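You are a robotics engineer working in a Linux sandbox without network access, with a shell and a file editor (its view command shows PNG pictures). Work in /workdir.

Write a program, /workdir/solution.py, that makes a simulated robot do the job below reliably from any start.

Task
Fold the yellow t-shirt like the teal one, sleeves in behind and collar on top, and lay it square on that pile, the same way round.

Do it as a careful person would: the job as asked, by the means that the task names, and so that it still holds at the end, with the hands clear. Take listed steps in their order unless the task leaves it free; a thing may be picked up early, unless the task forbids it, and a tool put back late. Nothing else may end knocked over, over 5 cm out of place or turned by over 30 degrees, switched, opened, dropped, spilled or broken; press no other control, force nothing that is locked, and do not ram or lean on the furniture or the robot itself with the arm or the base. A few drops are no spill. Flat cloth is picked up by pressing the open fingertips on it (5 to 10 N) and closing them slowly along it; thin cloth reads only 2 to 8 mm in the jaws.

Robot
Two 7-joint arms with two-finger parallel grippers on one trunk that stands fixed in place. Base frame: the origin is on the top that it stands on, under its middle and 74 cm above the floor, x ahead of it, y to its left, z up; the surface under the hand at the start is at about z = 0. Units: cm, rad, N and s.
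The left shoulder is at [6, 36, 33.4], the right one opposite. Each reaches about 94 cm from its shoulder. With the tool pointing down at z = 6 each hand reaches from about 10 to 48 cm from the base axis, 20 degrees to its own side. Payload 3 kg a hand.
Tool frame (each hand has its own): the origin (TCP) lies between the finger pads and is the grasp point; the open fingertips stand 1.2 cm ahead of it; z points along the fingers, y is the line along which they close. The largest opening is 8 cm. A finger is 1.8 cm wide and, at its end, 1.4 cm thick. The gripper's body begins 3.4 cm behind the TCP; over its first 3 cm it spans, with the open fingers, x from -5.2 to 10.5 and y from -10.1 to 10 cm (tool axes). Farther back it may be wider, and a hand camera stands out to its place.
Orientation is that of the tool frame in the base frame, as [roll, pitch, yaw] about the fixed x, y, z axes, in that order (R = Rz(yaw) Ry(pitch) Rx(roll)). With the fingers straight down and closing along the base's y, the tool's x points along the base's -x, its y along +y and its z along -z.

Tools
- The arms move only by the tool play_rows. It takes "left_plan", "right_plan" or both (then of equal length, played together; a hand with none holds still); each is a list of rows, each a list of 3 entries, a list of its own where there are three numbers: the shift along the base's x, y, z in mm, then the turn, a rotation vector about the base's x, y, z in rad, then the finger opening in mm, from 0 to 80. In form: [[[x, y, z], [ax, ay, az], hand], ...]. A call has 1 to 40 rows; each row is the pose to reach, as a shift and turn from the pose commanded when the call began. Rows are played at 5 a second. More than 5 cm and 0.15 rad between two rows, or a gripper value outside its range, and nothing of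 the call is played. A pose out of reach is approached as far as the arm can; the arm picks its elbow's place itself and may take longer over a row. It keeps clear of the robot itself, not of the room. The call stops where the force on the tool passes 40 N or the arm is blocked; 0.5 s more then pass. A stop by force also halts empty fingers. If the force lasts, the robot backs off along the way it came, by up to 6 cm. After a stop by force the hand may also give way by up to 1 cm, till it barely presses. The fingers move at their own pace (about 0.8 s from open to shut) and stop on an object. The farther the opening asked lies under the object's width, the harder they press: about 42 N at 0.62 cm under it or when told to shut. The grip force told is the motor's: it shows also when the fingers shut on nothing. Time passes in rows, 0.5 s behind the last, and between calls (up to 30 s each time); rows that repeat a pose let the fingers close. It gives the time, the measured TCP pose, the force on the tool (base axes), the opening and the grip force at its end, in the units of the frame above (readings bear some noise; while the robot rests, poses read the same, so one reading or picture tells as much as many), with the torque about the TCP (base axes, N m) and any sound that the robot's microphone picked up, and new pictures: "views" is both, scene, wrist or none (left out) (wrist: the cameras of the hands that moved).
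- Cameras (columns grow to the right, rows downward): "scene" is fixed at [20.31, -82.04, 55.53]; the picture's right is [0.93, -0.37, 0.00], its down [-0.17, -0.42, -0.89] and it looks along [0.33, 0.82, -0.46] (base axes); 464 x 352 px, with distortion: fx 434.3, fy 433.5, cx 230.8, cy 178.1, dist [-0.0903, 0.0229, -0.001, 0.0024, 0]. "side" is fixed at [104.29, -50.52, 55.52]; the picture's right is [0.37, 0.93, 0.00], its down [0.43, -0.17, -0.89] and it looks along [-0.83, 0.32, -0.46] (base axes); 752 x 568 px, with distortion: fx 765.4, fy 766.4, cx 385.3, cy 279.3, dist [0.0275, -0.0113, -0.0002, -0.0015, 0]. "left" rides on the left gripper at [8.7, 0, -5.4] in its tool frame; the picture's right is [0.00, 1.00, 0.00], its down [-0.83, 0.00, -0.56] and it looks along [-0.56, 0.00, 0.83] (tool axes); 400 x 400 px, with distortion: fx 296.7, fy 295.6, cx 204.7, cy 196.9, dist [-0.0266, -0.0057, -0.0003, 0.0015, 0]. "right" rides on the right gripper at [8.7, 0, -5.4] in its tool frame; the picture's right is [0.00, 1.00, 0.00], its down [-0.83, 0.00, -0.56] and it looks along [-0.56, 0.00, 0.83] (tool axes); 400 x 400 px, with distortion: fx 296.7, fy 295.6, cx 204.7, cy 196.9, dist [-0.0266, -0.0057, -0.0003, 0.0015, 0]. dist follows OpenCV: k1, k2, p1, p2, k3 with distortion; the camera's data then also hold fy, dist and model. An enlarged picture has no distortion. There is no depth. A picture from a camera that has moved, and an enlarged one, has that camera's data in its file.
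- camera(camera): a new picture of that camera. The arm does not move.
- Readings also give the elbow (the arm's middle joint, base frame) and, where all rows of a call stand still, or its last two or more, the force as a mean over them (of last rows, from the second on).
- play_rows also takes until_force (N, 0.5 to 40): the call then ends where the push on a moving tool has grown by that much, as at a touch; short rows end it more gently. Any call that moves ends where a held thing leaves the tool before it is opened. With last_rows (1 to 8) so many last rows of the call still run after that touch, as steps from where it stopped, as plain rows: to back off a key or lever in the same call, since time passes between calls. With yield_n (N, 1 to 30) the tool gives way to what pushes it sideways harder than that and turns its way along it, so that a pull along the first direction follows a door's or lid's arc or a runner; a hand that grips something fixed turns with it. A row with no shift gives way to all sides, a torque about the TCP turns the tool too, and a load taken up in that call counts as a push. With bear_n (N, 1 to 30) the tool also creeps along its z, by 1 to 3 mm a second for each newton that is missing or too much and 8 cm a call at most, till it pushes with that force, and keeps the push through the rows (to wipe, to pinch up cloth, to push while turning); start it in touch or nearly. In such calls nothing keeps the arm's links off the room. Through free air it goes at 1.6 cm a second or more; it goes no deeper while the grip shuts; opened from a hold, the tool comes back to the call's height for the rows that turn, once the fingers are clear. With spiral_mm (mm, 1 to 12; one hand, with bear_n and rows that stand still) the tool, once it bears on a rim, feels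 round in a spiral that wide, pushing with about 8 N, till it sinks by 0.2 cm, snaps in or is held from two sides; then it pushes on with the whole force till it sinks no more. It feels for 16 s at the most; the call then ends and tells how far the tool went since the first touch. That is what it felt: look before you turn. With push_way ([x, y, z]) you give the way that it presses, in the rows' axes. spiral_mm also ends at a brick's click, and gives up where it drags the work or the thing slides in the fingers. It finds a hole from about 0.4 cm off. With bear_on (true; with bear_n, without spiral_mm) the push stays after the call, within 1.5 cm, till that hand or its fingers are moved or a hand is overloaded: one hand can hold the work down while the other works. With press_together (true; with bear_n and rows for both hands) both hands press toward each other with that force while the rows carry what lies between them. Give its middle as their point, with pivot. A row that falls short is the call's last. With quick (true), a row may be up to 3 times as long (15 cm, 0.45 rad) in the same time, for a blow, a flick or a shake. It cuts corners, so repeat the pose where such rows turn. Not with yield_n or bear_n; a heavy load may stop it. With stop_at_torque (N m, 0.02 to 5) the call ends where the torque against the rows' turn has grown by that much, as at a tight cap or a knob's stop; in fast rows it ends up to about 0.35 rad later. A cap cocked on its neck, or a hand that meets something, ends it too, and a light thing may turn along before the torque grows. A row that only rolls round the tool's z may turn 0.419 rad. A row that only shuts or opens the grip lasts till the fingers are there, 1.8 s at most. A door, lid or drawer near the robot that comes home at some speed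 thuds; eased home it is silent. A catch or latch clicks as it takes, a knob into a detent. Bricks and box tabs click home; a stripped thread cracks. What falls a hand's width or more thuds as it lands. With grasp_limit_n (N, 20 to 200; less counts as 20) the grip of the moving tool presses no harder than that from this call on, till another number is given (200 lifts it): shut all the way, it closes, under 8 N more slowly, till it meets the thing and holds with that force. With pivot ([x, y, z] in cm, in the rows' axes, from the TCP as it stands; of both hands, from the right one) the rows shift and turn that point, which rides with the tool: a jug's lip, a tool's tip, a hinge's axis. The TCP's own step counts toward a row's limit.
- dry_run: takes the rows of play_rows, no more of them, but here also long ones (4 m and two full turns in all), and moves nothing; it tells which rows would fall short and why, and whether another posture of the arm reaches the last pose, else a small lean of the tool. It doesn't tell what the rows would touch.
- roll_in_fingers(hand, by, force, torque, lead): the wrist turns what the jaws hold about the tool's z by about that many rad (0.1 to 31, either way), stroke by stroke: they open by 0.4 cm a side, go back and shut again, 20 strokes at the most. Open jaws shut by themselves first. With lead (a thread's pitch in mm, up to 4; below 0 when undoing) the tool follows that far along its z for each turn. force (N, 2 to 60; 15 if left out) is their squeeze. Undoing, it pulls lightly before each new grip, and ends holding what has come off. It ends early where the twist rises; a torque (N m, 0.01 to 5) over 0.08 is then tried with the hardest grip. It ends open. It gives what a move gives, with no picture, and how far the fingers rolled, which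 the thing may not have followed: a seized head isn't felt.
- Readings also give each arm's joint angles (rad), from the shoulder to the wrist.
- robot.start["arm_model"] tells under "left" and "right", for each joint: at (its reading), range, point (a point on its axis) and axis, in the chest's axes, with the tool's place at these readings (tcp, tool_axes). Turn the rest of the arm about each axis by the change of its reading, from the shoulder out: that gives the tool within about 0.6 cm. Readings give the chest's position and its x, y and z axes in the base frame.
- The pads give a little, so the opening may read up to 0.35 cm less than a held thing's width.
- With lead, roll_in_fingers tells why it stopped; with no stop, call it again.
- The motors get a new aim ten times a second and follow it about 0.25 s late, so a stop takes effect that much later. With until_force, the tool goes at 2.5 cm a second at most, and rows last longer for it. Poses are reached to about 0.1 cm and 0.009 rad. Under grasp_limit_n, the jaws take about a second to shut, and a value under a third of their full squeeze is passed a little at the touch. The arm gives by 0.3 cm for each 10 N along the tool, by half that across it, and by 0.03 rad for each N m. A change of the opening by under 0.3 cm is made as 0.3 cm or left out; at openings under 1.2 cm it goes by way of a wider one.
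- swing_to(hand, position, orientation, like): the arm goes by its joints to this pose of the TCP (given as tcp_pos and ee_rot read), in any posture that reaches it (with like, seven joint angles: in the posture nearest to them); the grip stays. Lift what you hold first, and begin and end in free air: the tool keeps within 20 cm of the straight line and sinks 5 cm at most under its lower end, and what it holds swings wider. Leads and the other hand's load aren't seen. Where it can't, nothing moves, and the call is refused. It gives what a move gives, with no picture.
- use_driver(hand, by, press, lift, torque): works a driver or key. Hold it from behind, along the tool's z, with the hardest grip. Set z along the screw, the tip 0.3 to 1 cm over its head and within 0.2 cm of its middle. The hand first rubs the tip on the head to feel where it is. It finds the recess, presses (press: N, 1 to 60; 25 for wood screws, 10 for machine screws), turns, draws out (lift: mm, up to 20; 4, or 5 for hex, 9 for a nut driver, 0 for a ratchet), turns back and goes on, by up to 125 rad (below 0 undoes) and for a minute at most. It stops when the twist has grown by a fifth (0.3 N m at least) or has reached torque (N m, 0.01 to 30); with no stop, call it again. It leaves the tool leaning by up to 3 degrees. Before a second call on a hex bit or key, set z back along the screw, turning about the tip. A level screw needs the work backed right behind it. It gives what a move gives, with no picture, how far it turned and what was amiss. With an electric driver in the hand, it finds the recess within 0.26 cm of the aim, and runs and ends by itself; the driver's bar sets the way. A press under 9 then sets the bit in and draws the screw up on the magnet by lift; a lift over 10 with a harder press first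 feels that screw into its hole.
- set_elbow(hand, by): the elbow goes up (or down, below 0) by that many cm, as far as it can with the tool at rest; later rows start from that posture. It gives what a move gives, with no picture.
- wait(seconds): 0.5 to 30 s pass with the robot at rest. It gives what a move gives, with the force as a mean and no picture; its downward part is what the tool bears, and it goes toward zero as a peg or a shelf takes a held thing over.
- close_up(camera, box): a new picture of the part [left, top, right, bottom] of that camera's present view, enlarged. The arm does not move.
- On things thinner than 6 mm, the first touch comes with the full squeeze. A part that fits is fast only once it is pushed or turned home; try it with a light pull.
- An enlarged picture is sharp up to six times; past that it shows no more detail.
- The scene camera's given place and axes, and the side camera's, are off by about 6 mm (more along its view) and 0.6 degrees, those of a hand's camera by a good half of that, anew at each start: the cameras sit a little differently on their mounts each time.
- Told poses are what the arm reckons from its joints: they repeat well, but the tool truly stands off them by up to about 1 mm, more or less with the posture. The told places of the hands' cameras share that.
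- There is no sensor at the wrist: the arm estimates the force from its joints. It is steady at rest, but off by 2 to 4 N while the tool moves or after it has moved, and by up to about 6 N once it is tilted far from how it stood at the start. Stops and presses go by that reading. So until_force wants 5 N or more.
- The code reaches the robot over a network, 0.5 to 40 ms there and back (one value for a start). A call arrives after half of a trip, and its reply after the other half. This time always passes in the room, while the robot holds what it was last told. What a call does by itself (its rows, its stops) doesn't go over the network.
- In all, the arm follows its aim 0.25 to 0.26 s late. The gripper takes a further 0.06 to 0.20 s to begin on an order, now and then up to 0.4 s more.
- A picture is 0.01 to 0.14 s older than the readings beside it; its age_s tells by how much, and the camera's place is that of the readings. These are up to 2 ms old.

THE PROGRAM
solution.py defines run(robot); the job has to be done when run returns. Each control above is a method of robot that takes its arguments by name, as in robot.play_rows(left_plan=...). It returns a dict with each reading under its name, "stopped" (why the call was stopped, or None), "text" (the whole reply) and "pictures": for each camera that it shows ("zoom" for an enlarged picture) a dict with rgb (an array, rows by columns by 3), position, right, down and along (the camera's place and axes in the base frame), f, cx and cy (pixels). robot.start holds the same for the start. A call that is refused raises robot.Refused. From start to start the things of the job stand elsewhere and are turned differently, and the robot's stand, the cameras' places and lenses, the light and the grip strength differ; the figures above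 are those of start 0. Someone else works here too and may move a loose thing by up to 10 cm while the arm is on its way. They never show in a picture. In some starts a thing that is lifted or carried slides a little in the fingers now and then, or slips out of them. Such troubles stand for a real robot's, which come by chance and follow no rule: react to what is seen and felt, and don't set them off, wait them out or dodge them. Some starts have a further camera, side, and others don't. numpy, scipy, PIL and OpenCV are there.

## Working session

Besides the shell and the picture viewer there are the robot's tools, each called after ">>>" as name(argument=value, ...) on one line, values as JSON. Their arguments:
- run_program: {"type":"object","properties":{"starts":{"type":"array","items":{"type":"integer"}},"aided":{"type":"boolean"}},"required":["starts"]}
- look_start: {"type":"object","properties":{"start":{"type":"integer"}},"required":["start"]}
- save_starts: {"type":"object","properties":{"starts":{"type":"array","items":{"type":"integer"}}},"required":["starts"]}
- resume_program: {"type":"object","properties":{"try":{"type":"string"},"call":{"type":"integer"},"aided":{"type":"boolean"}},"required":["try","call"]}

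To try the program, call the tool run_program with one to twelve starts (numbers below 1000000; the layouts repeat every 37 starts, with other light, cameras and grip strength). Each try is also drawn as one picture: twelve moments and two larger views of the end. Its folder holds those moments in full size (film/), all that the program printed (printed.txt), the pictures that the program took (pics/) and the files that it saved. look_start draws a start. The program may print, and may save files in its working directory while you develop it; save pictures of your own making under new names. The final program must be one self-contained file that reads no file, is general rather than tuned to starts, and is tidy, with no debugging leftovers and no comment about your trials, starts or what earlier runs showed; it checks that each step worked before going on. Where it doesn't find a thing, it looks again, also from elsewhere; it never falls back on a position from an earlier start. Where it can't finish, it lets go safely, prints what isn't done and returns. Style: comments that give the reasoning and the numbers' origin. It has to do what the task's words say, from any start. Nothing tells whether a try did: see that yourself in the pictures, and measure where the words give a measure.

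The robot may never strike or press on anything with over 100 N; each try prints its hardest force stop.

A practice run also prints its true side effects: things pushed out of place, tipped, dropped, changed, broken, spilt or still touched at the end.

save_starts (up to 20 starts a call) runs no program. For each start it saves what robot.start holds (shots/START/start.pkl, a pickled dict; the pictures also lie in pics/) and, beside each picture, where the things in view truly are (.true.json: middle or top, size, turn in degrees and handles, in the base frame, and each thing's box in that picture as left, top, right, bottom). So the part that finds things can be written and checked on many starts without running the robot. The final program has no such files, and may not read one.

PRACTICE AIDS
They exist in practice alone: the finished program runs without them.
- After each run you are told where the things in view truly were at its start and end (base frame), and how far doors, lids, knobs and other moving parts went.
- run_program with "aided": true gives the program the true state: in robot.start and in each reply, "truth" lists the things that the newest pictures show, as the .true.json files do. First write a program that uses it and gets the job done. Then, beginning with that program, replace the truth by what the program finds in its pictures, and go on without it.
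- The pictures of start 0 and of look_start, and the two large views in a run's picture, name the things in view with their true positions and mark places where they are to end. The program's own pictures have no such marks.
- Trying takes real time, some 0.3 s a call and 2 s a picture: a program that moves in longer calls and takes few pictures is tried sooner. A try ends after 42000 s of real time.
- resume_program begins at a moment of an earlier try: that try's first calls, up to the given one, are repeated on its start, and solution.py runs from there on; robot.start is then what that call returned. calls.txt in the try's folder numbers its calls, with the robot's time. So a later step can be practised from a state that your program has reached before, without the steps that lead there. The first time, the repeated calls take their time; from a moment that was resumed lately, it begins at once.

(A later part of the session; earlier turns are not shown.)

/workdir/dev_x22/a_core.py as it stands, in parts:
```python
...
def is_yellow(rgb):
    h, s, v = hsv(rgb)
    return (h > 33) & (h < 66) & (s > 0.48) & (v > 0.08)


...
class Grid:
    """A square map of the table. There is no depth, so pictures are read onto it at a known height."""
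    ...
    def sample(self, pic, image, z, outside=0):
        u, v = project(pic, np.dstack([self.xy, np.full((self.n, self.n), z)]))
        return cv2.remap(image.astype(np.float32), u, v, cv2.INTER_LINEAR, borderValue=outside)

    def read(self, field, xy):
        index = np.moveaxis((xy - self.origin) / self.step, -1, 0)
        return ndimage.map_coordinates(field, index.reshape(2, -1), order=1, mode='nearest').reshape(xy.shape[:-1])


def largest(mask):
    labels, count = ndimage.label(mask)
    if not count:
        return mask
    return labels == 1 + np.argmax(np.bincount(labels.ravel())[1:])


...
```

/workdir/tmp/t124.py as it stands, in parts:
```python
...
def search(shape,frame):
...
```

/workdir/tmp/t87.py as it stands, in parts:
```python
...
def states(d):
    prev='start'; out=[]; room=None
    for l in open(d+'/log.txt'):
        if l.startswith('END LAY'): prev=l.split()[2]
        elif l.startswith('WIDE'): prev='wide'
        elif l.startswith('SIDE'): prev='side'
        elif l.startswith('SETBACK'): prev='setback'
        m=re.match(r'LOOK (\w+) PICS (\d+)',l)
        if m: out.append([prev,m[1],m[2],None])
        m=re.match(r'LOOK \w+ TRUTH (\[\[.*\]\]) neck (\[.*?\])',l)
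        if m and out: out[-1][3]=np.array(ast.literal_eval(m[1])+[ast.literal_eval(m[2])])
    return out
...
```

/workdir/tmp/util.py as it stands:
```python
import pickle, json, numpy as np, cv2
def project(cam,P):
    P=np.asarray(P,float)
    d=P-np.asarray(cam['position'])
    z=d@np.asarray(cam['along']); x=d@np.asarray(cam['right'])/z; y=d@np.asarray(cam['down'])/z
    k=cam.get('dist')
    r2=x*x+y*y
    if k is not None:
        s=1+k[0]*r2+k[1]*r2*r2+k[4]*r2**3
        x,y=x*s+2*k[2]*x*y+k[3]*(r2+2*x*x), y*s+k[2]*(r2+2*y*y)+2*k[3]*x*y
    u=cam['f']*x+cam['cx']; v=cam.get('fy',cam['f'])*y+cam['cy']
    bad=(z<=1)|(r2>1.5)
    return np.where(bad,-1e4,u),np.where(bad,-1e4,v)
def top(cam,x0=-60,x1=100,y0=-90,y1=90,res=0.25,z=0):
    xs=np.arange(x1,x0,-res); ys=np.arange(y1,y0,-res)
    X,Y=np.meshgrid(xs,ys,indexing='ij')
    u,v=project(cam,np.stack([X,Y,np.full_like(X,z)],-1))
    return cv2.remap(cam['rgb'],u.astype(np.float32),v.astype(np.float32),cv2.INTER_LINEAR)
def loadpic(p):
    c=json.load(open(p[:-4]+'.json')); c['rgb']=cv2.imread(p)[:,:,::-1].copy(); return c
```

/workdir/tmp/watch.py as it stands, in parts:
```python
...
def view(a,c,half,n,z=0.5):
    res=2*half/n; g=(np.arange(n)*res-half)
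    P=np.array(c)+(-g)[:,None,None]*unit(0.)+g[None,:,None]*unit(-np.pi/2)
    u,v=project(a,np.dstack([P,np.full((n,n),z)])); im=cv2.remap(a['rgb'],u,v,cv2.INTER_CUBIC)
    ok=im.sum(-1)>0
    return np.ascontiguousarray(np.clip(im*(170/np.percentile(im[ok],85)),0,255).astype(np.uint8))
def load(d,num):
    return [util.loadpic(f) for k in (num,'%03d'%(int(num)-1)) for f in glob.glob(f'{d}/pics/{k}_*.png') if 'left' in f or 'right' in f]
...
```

```bash
cd /workdir; HALF=30 python tmp/watch.py 'LOOK (side|strip|packet)' 8 200 runs/033_start*; grep -h -E '^(strip collar|half-laid)' runs/033_start*/log.txt | cut -c1-250
```

```text
half-laid flaw 0.22 worst 0.86 near [0.1, 0.0, 0.3, 0.2, 0.3, 0.4, 0.4, 0.4, 0.4, 0.5, 0.7, 0.9] bottom [-0.3, -0.1, -0.1, -0.2, -0.1, 0.0, -0.0] far [0.2, 0.1, 0.1, -0.0, -0.1, -0.2, -0.1]
strip collar 0.11 [0.53, -0.09] -0.03 edges [[8.0, 8.2, 8.4, 8.5, 8.5, 8.7, 8.7, 8.9, 9.1, 9.1, 9.2, 9.0], [8.4, 8.3, 8.4, 8.6, 8.6, 8.6, 8.7, 8.8, 8.8, 8.9, 8.9, 9.3]] bottom [-43.36, -43.27]
half-laid flaw 0.36 worst 0.59 near [-0.1, -0.2, -0.3, -0.3, -0.3, -0.5, -0.4, -0.6, -0.6, -0.4, -0.3, -0.1] bottom [-0.5, -0.6, -0.4, -0.1, -0.1, -0.1, -0.0] far [-0.3, -0.2, -0.2, -0.1, -0.2, -0.1, -0.1]
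strip collar 0.12 [0.25, -0.48] -0.04 edges [[8.1, 7.8, 7.9, 8.1, 8.1, 8.2, 8.3, 8.2, 8.3, 8.4, 8.5, 8.8], [7.6, 7.7, 7.9, 8.0, 8.3, 8.5, 8.5, 8.5, 8.4, 8.5, 8.4, 8.3]] bottom [-43.27, -43.23]
half-laid flaw 0.34 worst 0.79 near [0.0, 0.3, 0.4, 0.4, 0.5, 0.6, 0.5, 0.4, 0.2, 0.4, 0.3, -0.0] bottom [0.3, 0.5, 0.7, 0.6, 0.7, 0.4, 0.6] far [-0.8, -0.8, -0.6, -0.6, -0.5, -0.5, -0.7]
strip collar 0.29 [0.18, -0.34] -0.09 edges [[7.9, 8.1, 8.3, 8.4, 8.4, 8.6, 8.6, 8.6, 8.6, 8.6, 8.7, 8.7], [7.6, 7.9, 8.1, 8.4, 8.4, 8.7, 8.9, 8.9, 8.8, 8.6, 8.6, 8.4]] bottom [-41.36, -42.18]
half-laid flaw 0.39 worst 1.2 near [0.7, 0.8, 0.7, 0.6, 0.6, 0.5, 0.5, 0.4, 0.5, 0.6, 0.7, 1.0] bottom [-1.2, -0.8, -0.6, -0.6, -0.5, 0.2, -0.1] far [-0.2, -0.1, -0.0, -0.1, -0.1, -0.1, -0.1]
strip collar 0.13 [-0.9, -0.11] -0.02 edges [[8.5, 8.5, 8.6, 8.6, 8.6, 8.5, 8.5, 8.5, 8.5, 8.4, 8.6, 8.9], [8.3, 8.5, 8.4, 8.6, 8.6, 8.6, 8.7, 8.9, 8.7, 8.8, 8.6, 8.6]] bottom [-44.3, -43.46]
half-laid flaw 0.44 worst 0.75 near [-0.4, -0.5, -0.6, -0.5, -0.4, -0.5, -0.3, -0.3, -0.4, -0.4, -0.1, -0.2] bottom [-0.6, -0.1, 0.0, 0.2, 0.7, 0.3, 0.1] far [-0.7, -0.5, -0.4, -0.3, -0.3, -0.3, -0.3]
strip collar 0.15 [0.17, -0.1] -0.03 edges [[8.3, 8.1, 8.0, 8.0, 8.1, 8.3, 8.3, 8.3, 8.5, 8.4, 8.6, 8.8], [7.8, 8.0, 8.1, 8.3, 8.4, 8.6, 8.6, 8.5, 8.5, 8.6, 8.4, 8.4]] bottom [-43.06, -43.27]
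half-laid flaw 0.34 worst 1.11 near [-0.4, -0.7, -0.7, -0.8, -0.8, -0.9, -1.1, -0.9, -0.7, -0.6, -0.3, -0.1] bottom [-0.2, 0.1, 0.1, 0.2, 0.2, 0.4, 0.5] far [-0.1, -0.2, -0.2, -0.3, -0.4, -0.5, -0.5]
strip collar 0.11 [0.29, 0.03] -0.0 edges [[8.2, 8.0, 8.2, 8.3, 8.4, 8.4, 8.4, 8.5, 8.5, 8.5, 8.6, 9.0], [7.8, 8.1, 8.1, 8.3, 8.3, 8.6, 8.6, 8.7, 8.9, 9.0, 8.7, 8.7]] bottom [-43.2, -42.96]
half-laid flaw 0.36 worst 0.81 near [0.2, 0.0, 0.2, 0.4, 0.4, 0.4, 0.4, 0.4, 0.4, 0.4, 0.6, 0.8] bottom [-0.4, -0.1, -0.1, -0.1, -0.0, 0.0, 0.1] far [-0.2, -0.1, -0.2, -0.1, -0.2, -0.1, -0.1]
strip collar 0.17 [-0.77, 0.62] -0.0 edges [[8.2, 8.1, 8.2, 8.4, 8.5, 8.5, 8.4, 8.4, 8.4, 8.4, 8.5, 8.8], [7.8, 8.1, 8.2, 8.3, 8.4, 8.5, 8.6, 8.6, 8.7, 8.8, 8.7, 8.5]] bottom [-43.19, -43.61]
half-laid flaw 0.29 worst 1.25 near [-0.0, -0.3, -0.3, -0.2, -0.3, -0.2, -0.1, -0.2, -0.1, 0.2, 0.8, 1.3] bottom [0.3, 0.4, 0.3, 0.2, 0.2, 0.2, 0.2] far [-0.8, -0.6, -0.4, -0.3, 0.1, 0.1, 0.3]
strip collar 0.13 [-0.85, -0.32] 0.04 edges [[8.4, 8.3, 8.1, 8.1, 8.2, 8.4, 8.3, 8.5, 8.6, 8.6, 8.9, 9.6], [7.8, 8.0, 8.2, 8.3, 8.5, 8.7, 8.6, 8.8, 8.8, 8.9, 9.1, 9.0]] bottom [-42.34, -43.15]
half-laid flaw 0.36 worst 0.59 near [-0.3, -0.5, -0.6, -0.5, -0.4, -0.2, -0.3, -0.4, -0.4, -0.3, -0.2, -0.1] bottom [-0.2, -0.2, -0.2, -0.0, -0.0, 0.0, 0.2] far [-0.2, -0.3, -0.3, -0.3, -0.3, -0.3, -0.6]
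strip collar 0.23 [-0.05, -0.04] -0.02 edges [[8.5, 8.4, 8.4, 8.5, 8.5, 8.6, 8.7, 8.8, 8.6, 8.8, 8.9, 9.0], [8.2, 8.4, 8.5, 8.7, 8.5, 8.7, 8.6, 8.7, 8.7, 9.0, 9.0, 8.9]] bottom [-42.3, -42.81]
half-laid flaw 0.5 worst 1.43 near [-1.1, -1.2, -1.1, -0.9, -0.8, -0.6, -0.5, -0.5, -0.5, -0.5, -0.3, -0.4] bottom [1.2, 1.1, 1.2, 1.1, 1.1, 0.9, 0.7] far [-1.4, -1.1, -0.7, -0.4, -0.4, -0.3, -0.4]
strip collar 0.44 [-0.06, 0.59] 0.06 edges [[7.1, 8.3, 8.1, 8.3, 8.2, 8.4, 8.5, 8.5, 8.4, 8.4, 8.2, 8.3], [7.4, 8.7, 7.8, 8.2, 8.4, 8.3, 8.3, 8.2, 8.6, 8.6, 8.7, 8.5]] bottom [-39.78, -42.12]
half-laid flaw 0.21 worst 1.27 near [1.1, 0.9, 0.7, 0.4, 0.3, 0.1, -0.2, -0.3, -0.7, -0.9, -1.1, -1.3] bottom [0.7, 0.5, 0.5, 0.1, 0.1, -0.1, 0.1] far [-0.3, -0.1, -0.1, 0.1, 0.1, 0.0, -0.2]
strip collar 0.13 [-0.58, -0.1] 0.02 edges [[8.4, 8.5, 8.7, 8.7, 8.7, 8.8, 8.6, 8.5, 8.5, 8.4, 8.3, 8.2], [8.7, 8.6, 8.7, 8.7, 8.7, 8.6, 8.7, 8.7, 8.5, 8.4, 8.1, 8.2]] bottom [-42.83, -42.62]
```

View /workdir/tmp/a.png

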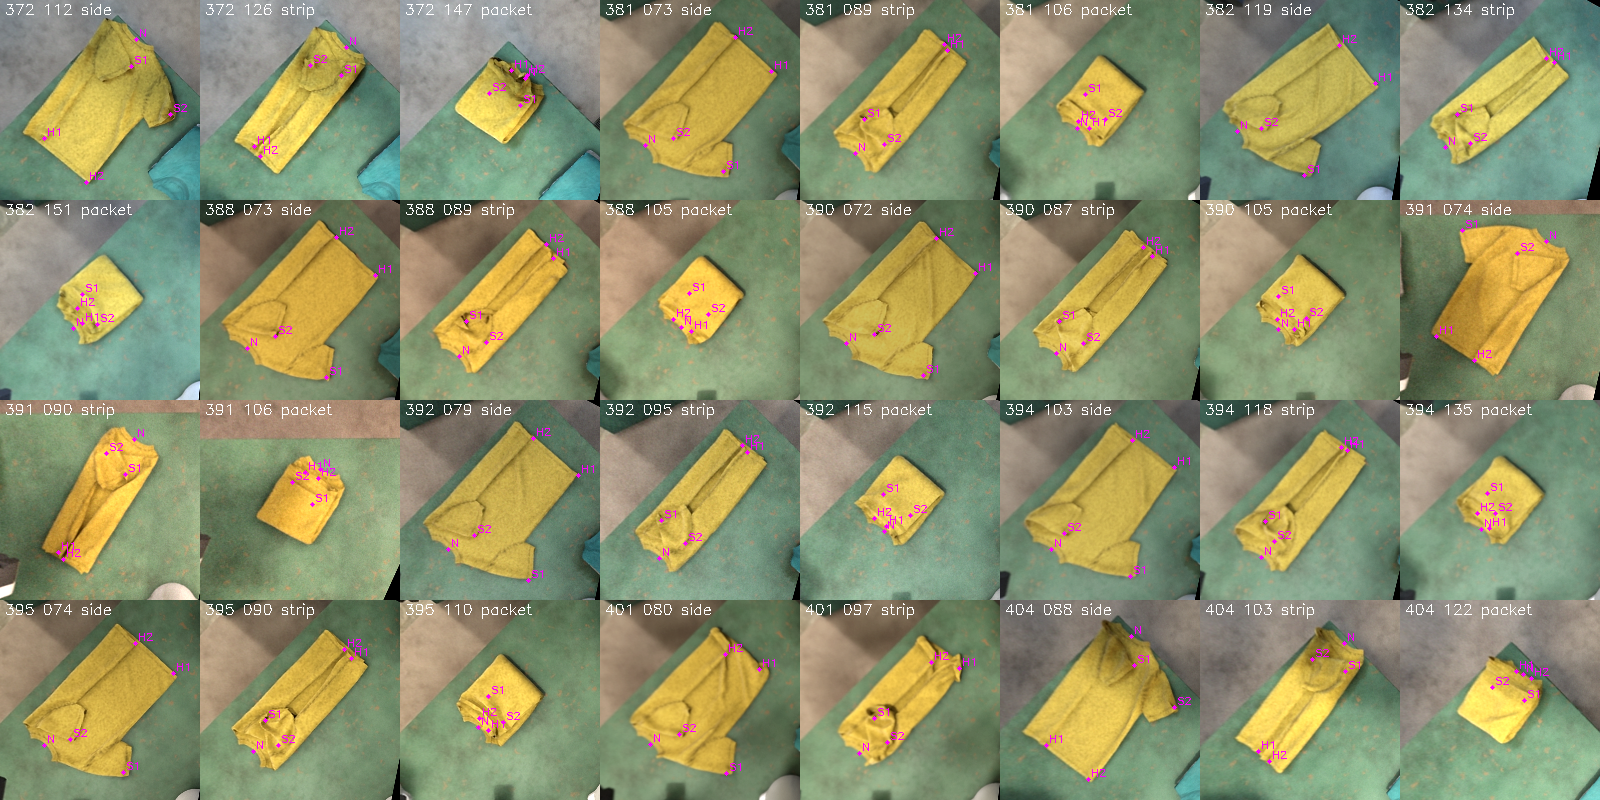

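```bash
cd /workdir; grep -vE '^(m[0-9]+ |     \||   dry|   still|LOOK .* (TRUTH|TEAL|PICS)|WATCH|PUSHED)' runs/033_start378/log.txt | cut -c1-200 | uniq -c | sed -n '76,150p'; grep -E '^(m[0-9]+ |CONE|SETBACK|WIDE)' runs/033_start378/log.txt | awk '/^CONE/{n++} n==2' | cut -c1-330 | head -24; cat tmp/base.py; cat tmp/looks.py | head -60
```

```text
      1    flat? [65.08, 26.24] 0.39 0.09 0.84 -0.06
      1   side -1.0 flaw 0.4 chord 36.72 inside 1.23
     60    clash ['left'] stop 1
      1 NoWay lay_on_side
      1 NoWay lay_by_hem
      1 NoWay lay_by_shoulders
      1 CONE [44.22, 44.94] hem 0
      1 plan cost 0.96 extra 0.95 tries 0 swings 1
      1 SETBACK the cloth slipped out of the fingers 
      1 area 1284 print 38.12
      1 tops [] corners [(0.34, [63.7, 27.3]), (0.51, [44.4, 46.8]), (0.96, [15.6, 25.2]), (1.12, [44.0, -1.7])]
      1    flat? [63.71, 27.34] 0.35 -0.81 -0.54 -0.14
      1    flat? [63.71, 27.34] 0.36 -0.96 -0.86 -0.15
      1    flat? [63.71, 27.34] 0.37 -0.26 -0.46 -0.1
      1    flat? [44.37, 46.81] 0.36 0.72 0.33 -0.01
      1   side 1.0 flaw 0.43 chord 36.75 inside 1.14
      1 NoWay lay_on_side
      1 NoWay lay_by_hem
      1 NoWay lay_by_shoulders
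      1 CONE [47.95, 4.72] lobe 2 0
      1 plan cost 0.5 extra 0.5 tries 0 swings 1
      1 plan cost 0.62 extra 0.56 tries 0 swings 1
      1 WIDE [26.37, 26.64] 150 1 sleeve hand left laycost 0.0
      1 stretch lacking 2.35
      1 area 1041 print 0.0
      1 tops [] corners [(0.33, [60.5, 32.5]), (0.39, [47.0, 4.7]), (0.96, [38.2, 47.9]), (2.0, [14.6, 10.3])]
      1 NoWay lay_on_side
      1   limit hem 4.35 1.27
      1 plan cost 1.27 extra 0.94 tries 0 swings 1
      1 END LAY hem [41.13, 18.5] 330 drag 11
      1 stretch lacking 0.13
      1 area 1390 print 38.25
      1 tops [(0.36, -1), (0.41, 1)] corners [(0.35, [27.4, 42.0]), (0.64, [11.9, 15.8]), (0.72, [60.9, 32.4]), (1.0, [35.5, -7.3])]
      1    flat? [27.42, 42.03] 0.14 -0.6 -0.05 -0.0
      1   side -1.0 flaw 0.2 chord 36.62 inside 1.28
      1    flat? [11.93, 15.83] 0.14 3.01 0.04 -0.01
      1    flat? [11.93, 15.83] 0.14 3.01 0.44 -0.01
      1    flat? [11.93, 15.83] 0.23 -7.48 -1.58 0.3
      1 plan cost 15.23 extra 12.4 tries 0 swings 1
      1 REPINCH ['left', 'right'] [0.0, 0.29]
      1 SIDE berth [50.0, 12.0] 50 1 drag 4 last True
      1 SETBACK stopped in row 11 (left hand): the arm was blocked (arm near the other arm); the commanded pose is now the measured one 
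      1 plan cost 0.5 extra 0.5 tries 0 swings 1
      1 plan cost 0.71 extra 0.55 tries 0 swings 0
      1 WIDE [22.86, 26.57] 160 1 sleeve hand left laycost 0.0
      1 stretch lacking 4.02
      1 area 925 print 35.25
      1 tops [(0.32, -1)] corners [(0.37, [43.5, 7.5]), (0.47, [14.5, 15.4]), (0.63, [30.7, 49.4]), (1.3, [51.2, 21.3])]
      1 NoWay lay_on_side
      1 NoWay lay_by_hem
      1   shoulders [array([], dtype=float64), array([-11.])] up True
      1 NoWay lay_by_shoulders
      1 CONE [42.5, 8.98] cuff -1
      1 plan cost 3.32 extra 3.31 tries 0 swings 1
      1 plan cost 1.05 extra 0.96 tries 0 swings 1
      1 WIDE [23.62, 28.16] 160 -1 sleeve hand right laycost 0.0
      1 stretch lacking 1.74
      1 area 800 print 0.0
      1 tops [] corners [(0.83, [28.4, 50.3]), (1.27, [41.4, 15.1]), (1.28, [13.8, 18.3]), (1.38, [49.7, 26.0])]
      1 NoWay lay_on_side
      1 NoWay lay_by_hem
      1 NoWay lay_by_shoulders
      1 CONE [47.71, 26.53] lobe 1 0
      1 plan cost 0.58 extra 0.5 tries 0 swings 1
      1 plan cost 0.62 extra 0.56 tries 0 swings 1
      1 WIDE [26.37, 26.64] 150 1 sleeve hand left laycost 0.0
      1 stretch lacking -0.02
      1 area 786 print 0.0
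      1 END capped
CONE [44.22, 44.94] hem 0
m66 t=201.6 real=2652 rows=swing l:[44.2, 45.0, 18.5, -1.6, -0.0, 0.0] F[-0.3, -1.3, -1.7] w7.99 e0 q[-0.2,-0.2,-0.0,2.7,-0.0,0.6,-1.8]  
m67 t=206.1 real=2664 rows=swing r:[36.6, -45.4, 42.1, 0.5, -0.0, 0.0] F[-0.6, 0.9, -0.7] w7.99 e0 q[-0.3,-0.8,0.0,2.5,0.0,1.4,-0.8]  
m68 t=207.4 real=2669 rows=4 l:[44.2, 44.9, 10.4, -1.6, 0.0, -0.0] F[-0.2, -0.5, 0.1] w5.5 e0 q[-0.2,0.0,-0.0,2.8,0.0,0.3,-1.8]  
m69 t=208.7 real=2680 rows=4 l:[44.2, 45.0, 1.9, -1.6, -0.0, 0.0] F[0.5, 0.3, 0.5] w2.8 e0 q[-0.2,0.4,-0.0,2.7,0.0,0.1,-1.8]  
m70 t=214.9 real=2859 rows=4 l:[44.2, 44.9, 1.6, -1.6, 0.0, -0.0] F[0.7, 0.9, 2.5] w0.24 e0 q[-0.2,0.4,0.0,2.7,0.0,0.1,-1.8] {'bear_n': 8, 'push_way': [0, 0, -1]} 
m71 t=216.5 real=2915 rows=28 l:[41.7, 40.8, 22.7, -1.6, -0.0, 0.0] F[0.1, 0.4, -2.2] w0.0 ERR7.2 e0 q[-0.1,-0.4,0.0,2.8,0.0,0.8,-1.7]  stopped in row 6 (left hand): the held thing left the tool; the commanded pose is now the measured one
SETBACK the cloth slipped out of the fingers 
m72 t=217.6 real=2923 rows=1 l:[41.7, 40.8, 22.7, -1.6, -0.0, 0.0] F[0.6, 0.2, -1.7] w3.21 e0 q[-0.1,-0.4,0.0,2.8,0.0,0.8,-1.7]  
m73 t=219.2 real=2928 rows=3 l:[41.8, 40.8, 34.7, -1.6, -0.0, 0.0] F[-0.4, 1.0, -0.8] w7.97 e0 q[-0.1,-0.6,0.0,2.6,-0.0,1.1,-1.7]  
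m74 t=220.7 real=2933 rows=swing l:[30.3, 36.1, 48.3, -1.6, -0.0, 0.3] F[0.4, -0.5, -0.2] w7.97 e6 q[0.0,-1.0,0.1,2.5,-0.2,1.7,-1.5]  
m75 t=223.4 real=2941 rows=swing r:[30.3, -2.6, 50.6, 1.6, -0.0, -0.0] F[-0.5, 0.8, 0.8] w7.99 e0 q[0.9,-0.4,0.0,2.1,-0.0,1.5,-0.6]  
import sys,pickle,numpy as np
sys.path.insert(0,'/workdir/tmp')
src=''.join(open(f'/workdir/dev/{f}.py').read() for f in ('a_core','b_arms','c_plan','d_shirt','e_see','f_moves','g_job'))
class L_:
    def __call__(s,*a): pass
LOG=L_()
exec(src)
LAY=pickle.load(open('/workdir/tmp/layouts.pkl','rb')); LAY[25].update(ways=LAY[26]['ways'],edges=LAY[26]['edges'])
def room_of(n,by=(0,0)):
    l=LAY[n]; e=l['edges'].copy()
    if n==21: e[2]=5
    elif l['pile'][1]<0: e[1]=120-e[3]
    else: e[2]=120-e[0]
    f=Frame(l['pile'][:2],l['collar'])
    return Room(l['ways'],e,Frame(f(by),f.angle))
import sys,re,ast,os,numpy as np,glob
sys.path.insert(0,'/workdir/tmp')
exec(open('/workdir/tmp/base.py').read())
import util
def looks(d,pat):
    d='/workdir/'+d
    L=open(d+'/log.txt').read().split('\n')
    g=[l for l in L if l.startswith('gains')][0]; gains=dict(zip(HANDS,[np.array(ast.literal_eval(x)) for x in re.findall(r'\[.*?\]',g)]))
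    for i,l in enumerate(L):
        m=re.match(r'(.*) PICS (\d+)',l)
        if not m or not re.search(pat,m[1]): continue
        n=1 if re.search('PUSHED|landed|home|WATCH',m[1]) else 2
        pics=[balanced(util.loadpic(f),gains['left' if 'left' in f else 'right']) for j in range(n) for f in glob.glob(f'{d}/pics/{int(m[2])-j:03d}_*.png') if 'left' in f or 'right' in f]
        t=[x for x in [re.match(r'.* TRUTH (\[\[.*?\]\]) neck (\[.*?\]) open (\S+) top (\S+) corners (.*)',x) for x in L[i+1:i+4]] if x]
        truth=dict(own=np.array(ast.literal_eval(t[0][1])),neck=np.array(ast.literal_eval(t[0][2])),top=float(t[0][4]),corners=np.array(ast.literal_eval(t[0][5]))) if t else None
        yield m[1],m[2],pics,truth,L[i+1:i+12]
```

```bash
cd /workdir; python - <<'E'
import glob,re
for d in sorted(glob.glob('runs/03[1-3]_start*')):
    L=open(d+'/log.txt').read().split('\n'); n=int(d.split('start')[1]); out=[]
    sides=[float(re.search(r'\[([\d.]+)',l)[1]) for l in L if l.startswith('sites side')]
    for i,l in enumerate(L):
        if l.startswith('SIDE'):
            cost=[x for x in L[:i] if x.startswith('plan cost')][-1]
            nxt=[x[:34] for x in L[i+1:] if re.match('half-laid|SETBACK|CONE|END |strip|TRANSFER',x)][:3]
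            j=max(k for k in range(i) if L[k].startswith('tops'))
            print(d[5:],n%37,'least',min(sides) if sides else None,cost[10:],l[11:40],[x.split()[1:6:2] for x in L[j:i] if x.startswith('  side')],nxt)
E
```

```text
031_start260 1 least 5.2 6.63 extra 5.74 tries 1 swings 1 [26.0, 6.0] 130 -1 drag 9 las [['1.0', '0.22', '38.24'], ['-1.0', '0.34', '38.17']] ['half-laid flaw 0.29 worst 0.73 nea', 'strip collar 0.21 [0.38, -0.09] -0', 'TRANSFER']
031_start261 2 least 5.5 10.59 extra 9.79 tries 1 swings 1 [26.0, -6.0] 230 1 drag 9 las [['-1.0', '0.2', '38.13'], ['1.0', '0.26', '38.39']] ['SETBACK stopped in row 1 (left han', 'CONE [8.75, 15.62] hem 0', 'END LAY shoulders [25.0, 9.73] 120']
031_start265 6 least 4.1 5.63 extra 4.93 tries 0 swings 1 [40.0, 8.0] 40 1 drag 4 last  [['-1.0', '0.29', '38.28']] ['half-laid flaw 0.22 worst 0.73 nea', 'strip collar 0.17 [-0.2, 0.83] -0.', 'TRANSFER']
031_start267 8 least 4.5 5.79 extra 5.09 tries 0 swings 1 [48.0, 26.0] 320 -1 drag 14 l [['-1.0', '0.12', '38.03'], ['1.0', '0.16', '37.71']] ['half-laid flaw 0.3 worst 0.91 near', 'strip collar 0.17 [0.43, -0.05] -0', 'SETBACK stopped in row 3 (left han']
031_start269 10 least 4.8 6.59 extra 5.69 tries 0 swings 1 [40.0, 8.0] 40 1 drag 4 last  [['-1.0', '0.28', '37.83'], ['1.0', '0.23', '38.34']] ['half-laid flaw 0.2 worst 1.25 near', 'strip collar 0.21 [0.54, 0.05] -0.', 'TRANSFER']
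031_start275 16 least 5.2 6.4 extra 5.65 tries 0 swings 1 [48.0, 26.0] 320 -1 drag 14 l [['-1.0', '0.38', '37.68'], ['1.0', '0.32', '37.68']] ['half-laid flaw 0.21 worst 1.18 nea', 'strip collar 0.14 [-0.21, 0.33] -0', 'SETBACK stopped in row 3 (left han']
031_start280 21 least 2.2 3.29 extra 3.07 tries 0 swings 1 [44.0, -12.0] 60 1 drag 9 las [['-1.0', '0.09', '38.3'], ['1.0', '0.15', '39.01']] ['half-laid flaw 0.35 worst 0.64 nea', 'strip collar 0.14 [-0.53, 0.9] -0.', 'TRANSFER']
031_start282 23 least 4.6 6.81 extra 5.93 tries 1 swings 1 [26.0, 6.0] 130 -1 drag 9 las [['-1.0', '0.24', '36.8'], ['1.0', '0.11', '38.12']] ['half-laid flaw 0.37 worst 0.82 nea', 'strip collar 0.29 [0.12, 0.01] -0.', 'TRANSFER']
031_start293 34 least 9.1 11.72 extra 10.23 tries 11 swings 2 [46.0, 30.0] 320 -1 drag 9 la [['-1.0', '0.11', '38.42'], ['1.0', '0.16', '37.21']] ['half-laid flaw 0.17 worst 0.97 nea', 'SETBACK stopped in row 1 (left han', 'strip collar 0.72 [-0.87, -2.07] -']
031_start309 13 least 5.8 6.44 extra 5.88 tries 0 swings 1 [48.0, 24.0] 320 -1 drag 14 l [['-1.0', '0.17', '38.19'], ['1.0', '0.15', '37.99']] ['half-laid flaw 0.27 worst 0.43 nea', 'strip collar 0.1 [0.51, 0.05] -0.0', 'SETBACK stopped in row 3 (left han']
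032_start335 2 least 7.2 11.67 extra 10.68 tries 0 swings 1 [26.0, 2.0] 290 1 drag 14 las [['1.0', '0.19', '38.2'], ['-1.0', '0.27', '38.67']] ['half-laid flaw 0.27 worst 0.78 nea', 'strip collar 0.15 [-0.79, 0.42] 0.', 'SETBACK the arms have no way for t']
032_start337 4 least 1.9 2.83 extra 2.72 tries 0 swings 1 [42.0, -4.0] 140 1 drag 4 las [['-1.0', '0.14', '38.22'], ['1.0', '0.21', '37.72']] ['half-laid flaw 0.31 worst 1.25 nea', 'strip collar 0.13 [-0.77, 0.4] -0.', 'TRANSFER']
032_start338 5 least 5.9 7.2 extra 6.41 tries 1 swings 1 [38.0, 6.0] 40 1 drag 4 last  [['-1.0', '0.21', '38.34'], ['1.0', '0.22', '37.63']] ['half-laid flaw 0.42 worst 1.09 nea', 'strip collar 0.24 [-1.21, 0.11] 0.', 'TRANSFER']
032_start344 11 least 2.0 2.79 extra 2.71 tries 0 swings 1 [30.0, -10.0] 150 -1 drag 14  [['-1.0', '0.32', '37.7'], ['1.0', '0.11', '37.84']] ['half-laid flaw 0.21 worst 1.2 near', 'strip collar 0.22 [0.96, -0.23] -0', 'TRANSFER']
032_start346 13 least 5.7 6.33 extra 5.76 tries 0 swings 1 [48.0, 24.0] 320 -1 drag 14 l [['-1.0', '0.07', '38.54'], ['1.0', '0.12', '37.98']] ['half-laid flaw 0.3 worst 0.38 near', 'strip collar 0.23 [0.61, 0.44] -0.', 'TRANSFER']
032_start348 15 least 2.4 2.84 extra 2.48 tries 0 swings 1 [40.0, -10.0] 130 1 drag 4 la [['-1.0', '0.13', '37.78'], ['1.0', '0.11', '37.96']] ['half-laid flaw 0.32 worst 0.58 nea', 'strip collar 0.17 [-0.18, -0.0] -0', 'TRANSFER']
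032_start351 18 least 2.1 2.95 extra 2.8 tries 0 swings 1 [40.0, -2.0] 140 1 drag 4 las [['-1.0', '0.12', '38.15'], ['1.0', '0.25', '37.99']] ['half-laid flaw 0.33 worst 0.71 nea', 'strip collar 0.22 [-0.75, 0.18] -0', 'SETBACK the arms have no way for t']
032_start352 19 least 1.8 2.83 extra 2.68 tries 0 swings 1 [42.0, -6.0] 140 1 drag 4 las [['1.0', '0.25', '38.71'], ['-1.0', '0.19', '38.72']] ['half-laid flaw 0.43 worst 1.66 nea', 'strip collar 0.18 [-1.82, 0.77] 0.', 'TRANSFER']
032_start354 21 least 2.5 3.09 extra 2.94 tries 0 swings 1 [36.0, -18.0] 320 1 drag 9 la [['1.0', '0.23', '37.89'], ['-1.0', '0.19', '37.74']] ['half-laid flaw 0.47 worst 0.78 nea', 'strip collar 0.21 [-0.83, 0.4] -0.', 'SETBACK a pinch caught nothing']
032_start360 27 least 1.8 2.85 extra 2.69 tries 0 swings 1 [42.0, -6.0] 140 1 drag 4 las [['-1.0', '0.2', '37.91'], ['1.0', '0.17', '37.96']] ['half-laid flaw 0.3 worst 0.74 near', 'strip collar 0.13 [-0.47, 0.38] -0', 'TRANSFER']
032_start369 36 least 2.0 2.94 extra 2.72 tries 0 swings 1 [40.0, -4.0] 140 1 drag 4 las [['-1.0', '0.11', '37.83'], ['1.0', '0.09', '37.5']] ['half-laid flaw 0.42 worst 0.99 nea', 'strip collar 0.17 [-0.23, 0.0] -0.', 'TRANSFER']
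033_start372 2 least 7.6 10.15 extra 9.73 tries 0 swings 1 [46.0, 20.0] 320 -1 drag 4 la [['-1.0', '0.16', '37.78'], ['1.0', '0.22', '38.12']] ['half-laid flaw 0.22 worst 0.86 nea', 'strip collar 0.11 [0.53, -0.09] -0', 'TRANSFER']
033_start378 8 least 4.8 15.23 extra 12.4 tries 0 swings 1 [50.0, 12.0] 50 1 drag 4 last [['-1.0', '0.2', '36.62']] ['SETBACK stopped in row 11 (left ha', 'CONE [42.5, 8.98] cuff -1', 'CONE [47.71, 26.53] lobe 1 0']
033_start381 11 least 2.2 3.26 extra 2.97 tries 0 swings 1 [42.0, -6.0] 140 1 drag 4 las [['-1.0', '0.16', '37.48'], ['1.0', '0.26', '37.8']] ['half-laid flaw 0.36 worst 0.59 nea', 'strip collar 0.12 [0.25, -0.48] -0', 'TRANSFER']
033_start382 12 least 3.4 5.63 extra 4.36 tries 20 swings 2 [42.0, -10.0] 130 1 drag 4 la [['1.0', '0.1', '37.92'], ['-1.0', '0.15', '37.44']] ['half-laid flaw 0.34 worst 0.79 nea', 'strip collar 0.29 [0.18, -0.34] -0', 'TRANSFER']
033_start388 18 least 2.5 3.4 extra 3.25 tries 0 swings 1 [44.0, -6.0] 140 1 drag 4 las [['-1.0', '0.1', '38.47'], ['1.0', '0.2', '38.77']] ['half-laid flaw 0.39 worst 1.2 near', 'strip collar 0.13 [-0.9, -0.11] -0', 'TRANSFER']
033_start390 20 least 2.0 3.22 extra 2.96 tries 0 swings 1 [44.0, -6.0] 140 1 drag 4 las [['-1.0', '0.24', '37.61'], ['1.0', '0.35', '38.25']] ['half-laid flaw 0.44 worst 0.75 nea', 'strip collar 0.15 [0.17, -0.1] -0.', 'TRANSFER']
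033_start391 21 least 2.2 2.72 extra 2.68 tries 0 swings 1 [38.0, -14.0] 330 1 drag 4 la [['-1.0', '0.22', '36.99']] ['half-laid flaw 0.34 worst 1.11 nea', 'strip collar 0.11 [0.29, 0.03] -0.', 'TRANSFER']
033_start392 22 least 2.2 2.74 extra 2.57 tries 0 swings 1 [44.0, -6.0] 140 1 drag 4 las [['1.0', '0.3', '37.76'], ['-1.0', '0.18', '38.26']] ['half-laid flaw 0.36 worst 0.81 nea', 'strip collar 0.17 [-0.77, 0.62] -0', 'TRANSFER']
033_start394 24 least 2.1 3.73 extra 3.55 tries 0 swings 1 [44.0, -6.0] 140 1 drag 4 las [['-1.0', '0.45', '36.92'], ['1.0', '0.24', '37.28']] ['half-laid flaw 0.29 worst 1.25 nea', 'strip collar 0.13 [-0.85, -0.32] 0', 'TRANSFER']
033_start395 25 least 1.7 2.98 extra 2.66 tries 0 swings 1 [42.0, -6.0] 140 1 drag 4 las [['-1.0', '0.26', '36.77'], ['1.0', '0.13', '37.75']] ['half-laid flaw 0.36 worst 0.59 nea', 'strip collar 0.23 [-0.05, -0.04] -', 'TRANSFER']
033_start401 31 least 4.6 5.15 extra 3.81 tries 1 swings 1 [38.0, -8.0] 140 1 drag 4 las [['1.0', '0.11', '35.84'], ['-1.0', '0.11', '35.22']] ['half-laid flaw 0.5 worst 1.43 near', 'strip collar 0.44 [-0.06, 0.59] 0.', 'CONE [54.96, -14.53] hem 0']
033_start404 34 least 8.1 8.96 extra 8.33 tries 0 swings 1 [48.0, 30.0] 320 -1 drag 9 la [['1.0', '0.1', '37.93'], ['-1.0', '0.15', '37.98']] ['half-laid flaw 0.21 worst 1.27 nea', 'strip collar 0.13 [-0.58, -0.1] 0.', 'TRANSFER']
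```

```bash
cd /workdir; for d in runs/03[1-3]_start*; do echo "$(basename $d) $(( ${d##*start} % 37 )): $(awk '/^m[0-9]+ t=/{t=$2} /^CONE/{printf "C(%s) ", $4} /^END LAY/{printf "%s ", $3} /^SIDE/{printf "SIDE "} /^TRANSFER/{printf "T "} /^SETBACK/{printf "! "} /^END (done|capped|lost)/{printf "%s %s", $2, t}' $d/log.txt)"; done
```

```text
031_start260 1: C(lobe) shoulders SIDE T C(lobe) capped t=359.8
031_start261 2: C(lobe) hem SIDE ! C(hem) shoulders C(hem) shoulders ! C(hem) capped t=402.1
031_start264 5: C(lobe) shoulders C(cuff) shoulders C(hem) C(cuff) hem hem capped t=444.7
031_start265 6: C(lobe) shoulders SIDE T C(lobe) C(hem) C(lobe) capped t=424.9
031_start267 8: C(lobe) C(cuff) shoulders hem C(hem) shoulders SIDE ! ! T done t=486.5
031_start269 10: C(lobe) hem SIDE T done t=290.9
031_start272 13: C(lobe) C(hem) C(lobe) C(lobe) C(lobe) hem shoulders capped t=378.5
031_start275 16: C(lobe) shoulders SIDE ! ! T done t=321.7
031_start280 21: C(lobe) C(hem) ! C(lobe) ! C(lobe) hem hem SIDE T C(lobe) ! capped t=480.1
031_start282 23: C(lobe) C(hem) shoulders SIDE T C(lobe) C(hem) capped t=452.4
031_start293 34: C(lobe) hem SIDE ! T C(lobe) C(lobe) C(cuff) capped t=469.3
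031_start309 13: C(lobe) hem SIDE ! T done t=299.4
032_start335 2: C(lobe) hem SIDE ! ! T done t=375.2
032_start337 4: C(lobe) C(hem) hem SIDE T done t=312.4
032_start338 5: C(lobe) C(cuff) hem hem SIDE T done t=414.5
032_start344 11: C(lobe) shoulders hem SIDE T done t=310.8
032_start346 13: C(lobe) hem SIDE T done t=290.7
032_start348 15: C(lobe) hem SIDE T done t=272.7
032_start351 18: C(lobe) hem SIDE ! ! ! C(lobe) C(cuff) shoulders ! capped t=432.0
032_start352 19: C(lobe) hem SIDE T done t=271.1
032_start354 21: C(lobe) hem SIDE ! ! ! T C(lobe) capped t=403.4
032_start355 22: C(lobe) hem hem C(hem) shoulders ! C(hem) shoulders C(hem) capped t=360.1
032_start360 27: C(lobe) shoulders hem SIDE T done t=306.7
032_start369 36: C(lobe) shoulders C(hem) shoulders SIDE T done t=345.8
033_start372 2: C(lobe) ! hem SIDE T done t=338.0
033_start378 8: C(lobe) shoulders hem C(hem) ! C(lobe) hem SIDE ! C(cuff) C(lobe) capped t=487.3
033_start381 11: C(lobe) shoulders SIDE T done t=245.6
033_start382 12: C(lobe) shoulders hem SIDE T done t=321.8
033_start388 18: C(lobe) shoulders SIDE T done t=264.7
033_start390 20: C(lobe) shoulders SIDE T done t=257.3
033_start391 21: C(lobe) shoulders SIDE T done t=239.1
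033_start392 22: C(lobe) hem SIDE T done t=269.0
033_start394 24: C(lobe) C(lobe) hem SIDE T done t=324.0
033_start395 25: C(lobe) shoulders SIDE T done t=283.4
033_start401 31: C(lobe) hem SIDE C(hem) shoulders C(hem) C(hem) hem C(lobe) capped t=433.4
033_start404 34: C(lobe) hem SIDE T done t=295.5
```

```bash
cd /workdir; cat tmp/watch.py | head -50; cat tmp/util.py | head -50
```

```text
import sys,glob,os,re,ast,numpy as np,cv2
sys.path.insert(0,'/workdir/dev'); sys.path.insert(0,'/workdir/tmp')
from a_core import *
import util
def entries(d,pat):
    out=[];last=None
    for l in open(d+'/log.txt'):
        m=re.match(r'(.*) PICS (\d+)',l)
        if m and re.search(pat,m.group(1)): last=[m.group(1),m.group(2),None]; out.append(last)
        elif m: last=None
        m=re.match(r'(.*) TRUTH (\[\[.*\]\]) neck (\[.*?\])',l)
        if m and last: last[2]=ast.literal_eval(m.group(2))+[ast.literal_eval(m.group(3))]
    keep=[]
    for e in out:
        if keep and e[2] and keep[-1][2] and abs(np.array(e[2])-keep[-1][2]).max()<1.0 and e[0]==keep[-1][0]: continue
        keep.append(e)
    return keep
def view(a,c,half,n,z=0.5):
    res=2*half/n; g=(np.arange(n)*res-half)
    P=np.array(c)+(-g)[:,None,None]*unit(0.)+g[None,:,None]*unit(-np.pi/2)
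    u,v=project(a,np.dstack([P,np.full((n,n),z)])); im=cv2.remap(a['rgb'],u,v,cv2.INTER_CUBIC)
    ok=im.sum(-1)>0
    return np.ascontiguousarray(np.clip(im*(170/np.percentile(im[ok],85)),0,255).astype(np.uint8))
def load(d,num):
    return [util.loadpic(f) for k in (num,'%03d'%(int(num)-1)) for f in glob.glob(f'{d}/pics/{k}_*.png') if 'left' in f or 'right' in f]
if __name__=='__main__':
    pat,cols,n=sys.argv[1],int(sys.argv[2]),int(sys.argv[3]); half=float(os.environ.get('HALF',32))
    ims=[]
    for d in sys.argv[4:]:
        for tag,num,tr in entries(d,pat):
            for a in load(d,num)[:1]:
                z=5.5 if 'END' in tag else 0.5
                g=Grid((35,-5),60,0.5); m=largest(g.sample(a,is_yellow(a['rgb']),z)>0.5); p=g.xy[m]; c=(p.max(0)+p.min(0))/2 if len(p) else np.array((35,0))
                im=view(a,c,half,n,z); cv2.putText(im,d.split('_start')[1]+' '+num+' '+tag.split()[-1],(4,14),0,0.5,(255,255,255))
                for name,q in zip(('H2','H1','S1','S2','N'),tr or []):
                    u,v=int((half-(q[1]-c[1]))*n/2/half),int((half-(q[0]-c[0]))*n/2/half)
                    col=(255,0,255) if q[2]<4 and q[2]>-1 else (0,255,255)
                    cv2.circle(im,(u,v),2,col,-1); cv2.putText(im,name,(u+3,v-3),0,0.35,col)
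                ims.append(im)
    ims+=[np.zeros_like(ims[0])]*(-len(ims)%cols)
    cv2.imwrite('/workdir/tmp/a.png',np.vstack([np.hstack(ims[i:i+cols]) for i in range(0,len(ims),cols)])[:,:,::-1])
import pickle, json, numpy as np, cv2
def project(cam,P):
    P=np.asarray(P,float)
    d=P-np.asarray(cam['position'])
    z=d@np.asarray(cam['along']); x=d@np.asarray(cam['right'])/z; y=d@np.asarray(cam['down'])/z
    k=cam.get('dist')
    r2=x*x+y*y
    if k is not None:
        s=1+k[0]*r2+k[1]*r2*r2+k[4]*r2**3
        x,y=x*s+2*k[2]*x*y+k[3]*(r2+2*x*x), y*s+k[2]*(r2+2*y*y)+2*k[3]*x*y
    u=cam['f']*x+cam['cx']; v=cam.get('fy',cam['f'])*y+cam['cy']
    bad=(z<=1)|(r2>1.5)
    return np.where(bad,-1e4,u),np.where(bad,-1e4,v)
def top(cam,x0=-60,x1=100,y0=-90,y1=90,res=0.25,z=0):
    xs=np.arange(x1,x0,-res); ys=np.arange(y1,y0,-res)
    X,Y=np.meshgrid(xs,ys,indexing='ij')
    u,v=project(cam,np.stack([X,Y,np.full_like(X,z)],-1))
    return cv2.remap(cam['rgb'],u.astype(np.float32),v.astype(np.float32),cv2.INTER_LINEAR)
def loadpic(p):
    c=json.load(open(p[:-4]+'.json')); c['rgb']=cv2.imread(p)[:,:,::-1].copy(); return c
```

```bash
cd /workdir; cat > tmp/t140.py <<'E'
# every 'open' look with (previous action -> next action); filter by regex on "prev>next"
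import sys,glob,re,ast,pickle
sys.path.insert(0,'/workdir/tmp')
from watch import *
def states(d):
    L=open(d+'/log.txt').read().split('\n'); out=[]; prev='heap'; cur=None; holder=None
    for i,l in enumerate(L):
        m=re.match(r'LOOK (\w+) PICS (\d+)',l)
        if m: cur=dict(d=d,num=m[2],prev=prev,tr=None,stage=m[1],i=i)
        m=re.match(r'(LOOK \w+|SURVEY) TRUTH (\[\[.*\]\]) neck (\[.*?\])',l)
        if m and cur: cur['tr']=ast.literal_eval(m[2])+[ast.literal_eval(m[3])]
        act=None
        if l.startswith('CONE'):
            act='C'+l.split(']')[1].split()[0]; spot=ast.literal_eval(l[5:l.index(']')+1])
            if cur: cur['spot']=spot
        elif l.startswith('END LAY'): act=l.split()[2]
        elif l.startswith('SIDE'): act='SIDE'
        elif l.startswith('TRANSFER'): act='T'
        elif l.startswith('SETBACK'): prev+='!'
        elif l.startswith('END '): act='end'
        if act:
            if cur: cur['next']=act; out.append(cur); cur=None
            prev=act
    return out
def draw(s,n=260,half=36):
    a=load(s['d'],s['num'])[0]
    g=Grid((35,-5),60,0.5); m=largest(g.sample(a,is_yellow(a['rgb']),0.5)>0.5); p=g.xy[m]; c=(p.max(0)+p.min(0))/2 if len(p) else np.array((35,0))
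    im=view(a,c,half,n); cv2.putText(im,s['d'].split('_start')[1]+' '+s['num']+' '+s['prev']+'>'+s['next'],(4,14),0,0.5,(255,255,255))
    px=lambda q:(int((half-(q[1]-c[1]))*n/2/half),int((half-(q[0]-c[0]))*n/2/half))
    for name,q in zip(('H2','H1','S1','S2','N'),s['tr'] or []):
        u,v=px(q); cv2.circle(im,(u,v),2,(255,0,255),-1); cv2.putText(im,name,(u+3,v-3),0,0.35,(255,0,255))
    if 'spot' in s: cv2.circle(im,px(s['spot']),6,(255,0,0),1)
    return im
def sheet(ims,cols):
    ims=ims+[np.zeros_like(ims[0])]*(-len(ims)%cols)
    cv2.imwrite('/workdir/tmp/a.png',np.vstack([np.hstack(ims[i:i+cols]) for i in range(0,len(ims),cols)])[:,:,::-1])
if __name__=='__main__':
    S=[s for d in sorted(glob.glob('/workdir/runs/03[0-9]_start*')) for s in states(d) if re.search(sys.argv[1],s['prev']+'>'+s['next'])]
    S=[s for s in S if load(s['d'],s['num'])]
    print(len(S)); sheet([draw(s,int(sys.argv[3])) for s in S],int(sys.argv[2]))
E
python tmp/t140.py '^(shoulders|hem)!?>(C|end)' 6 260
```

```text
22
```

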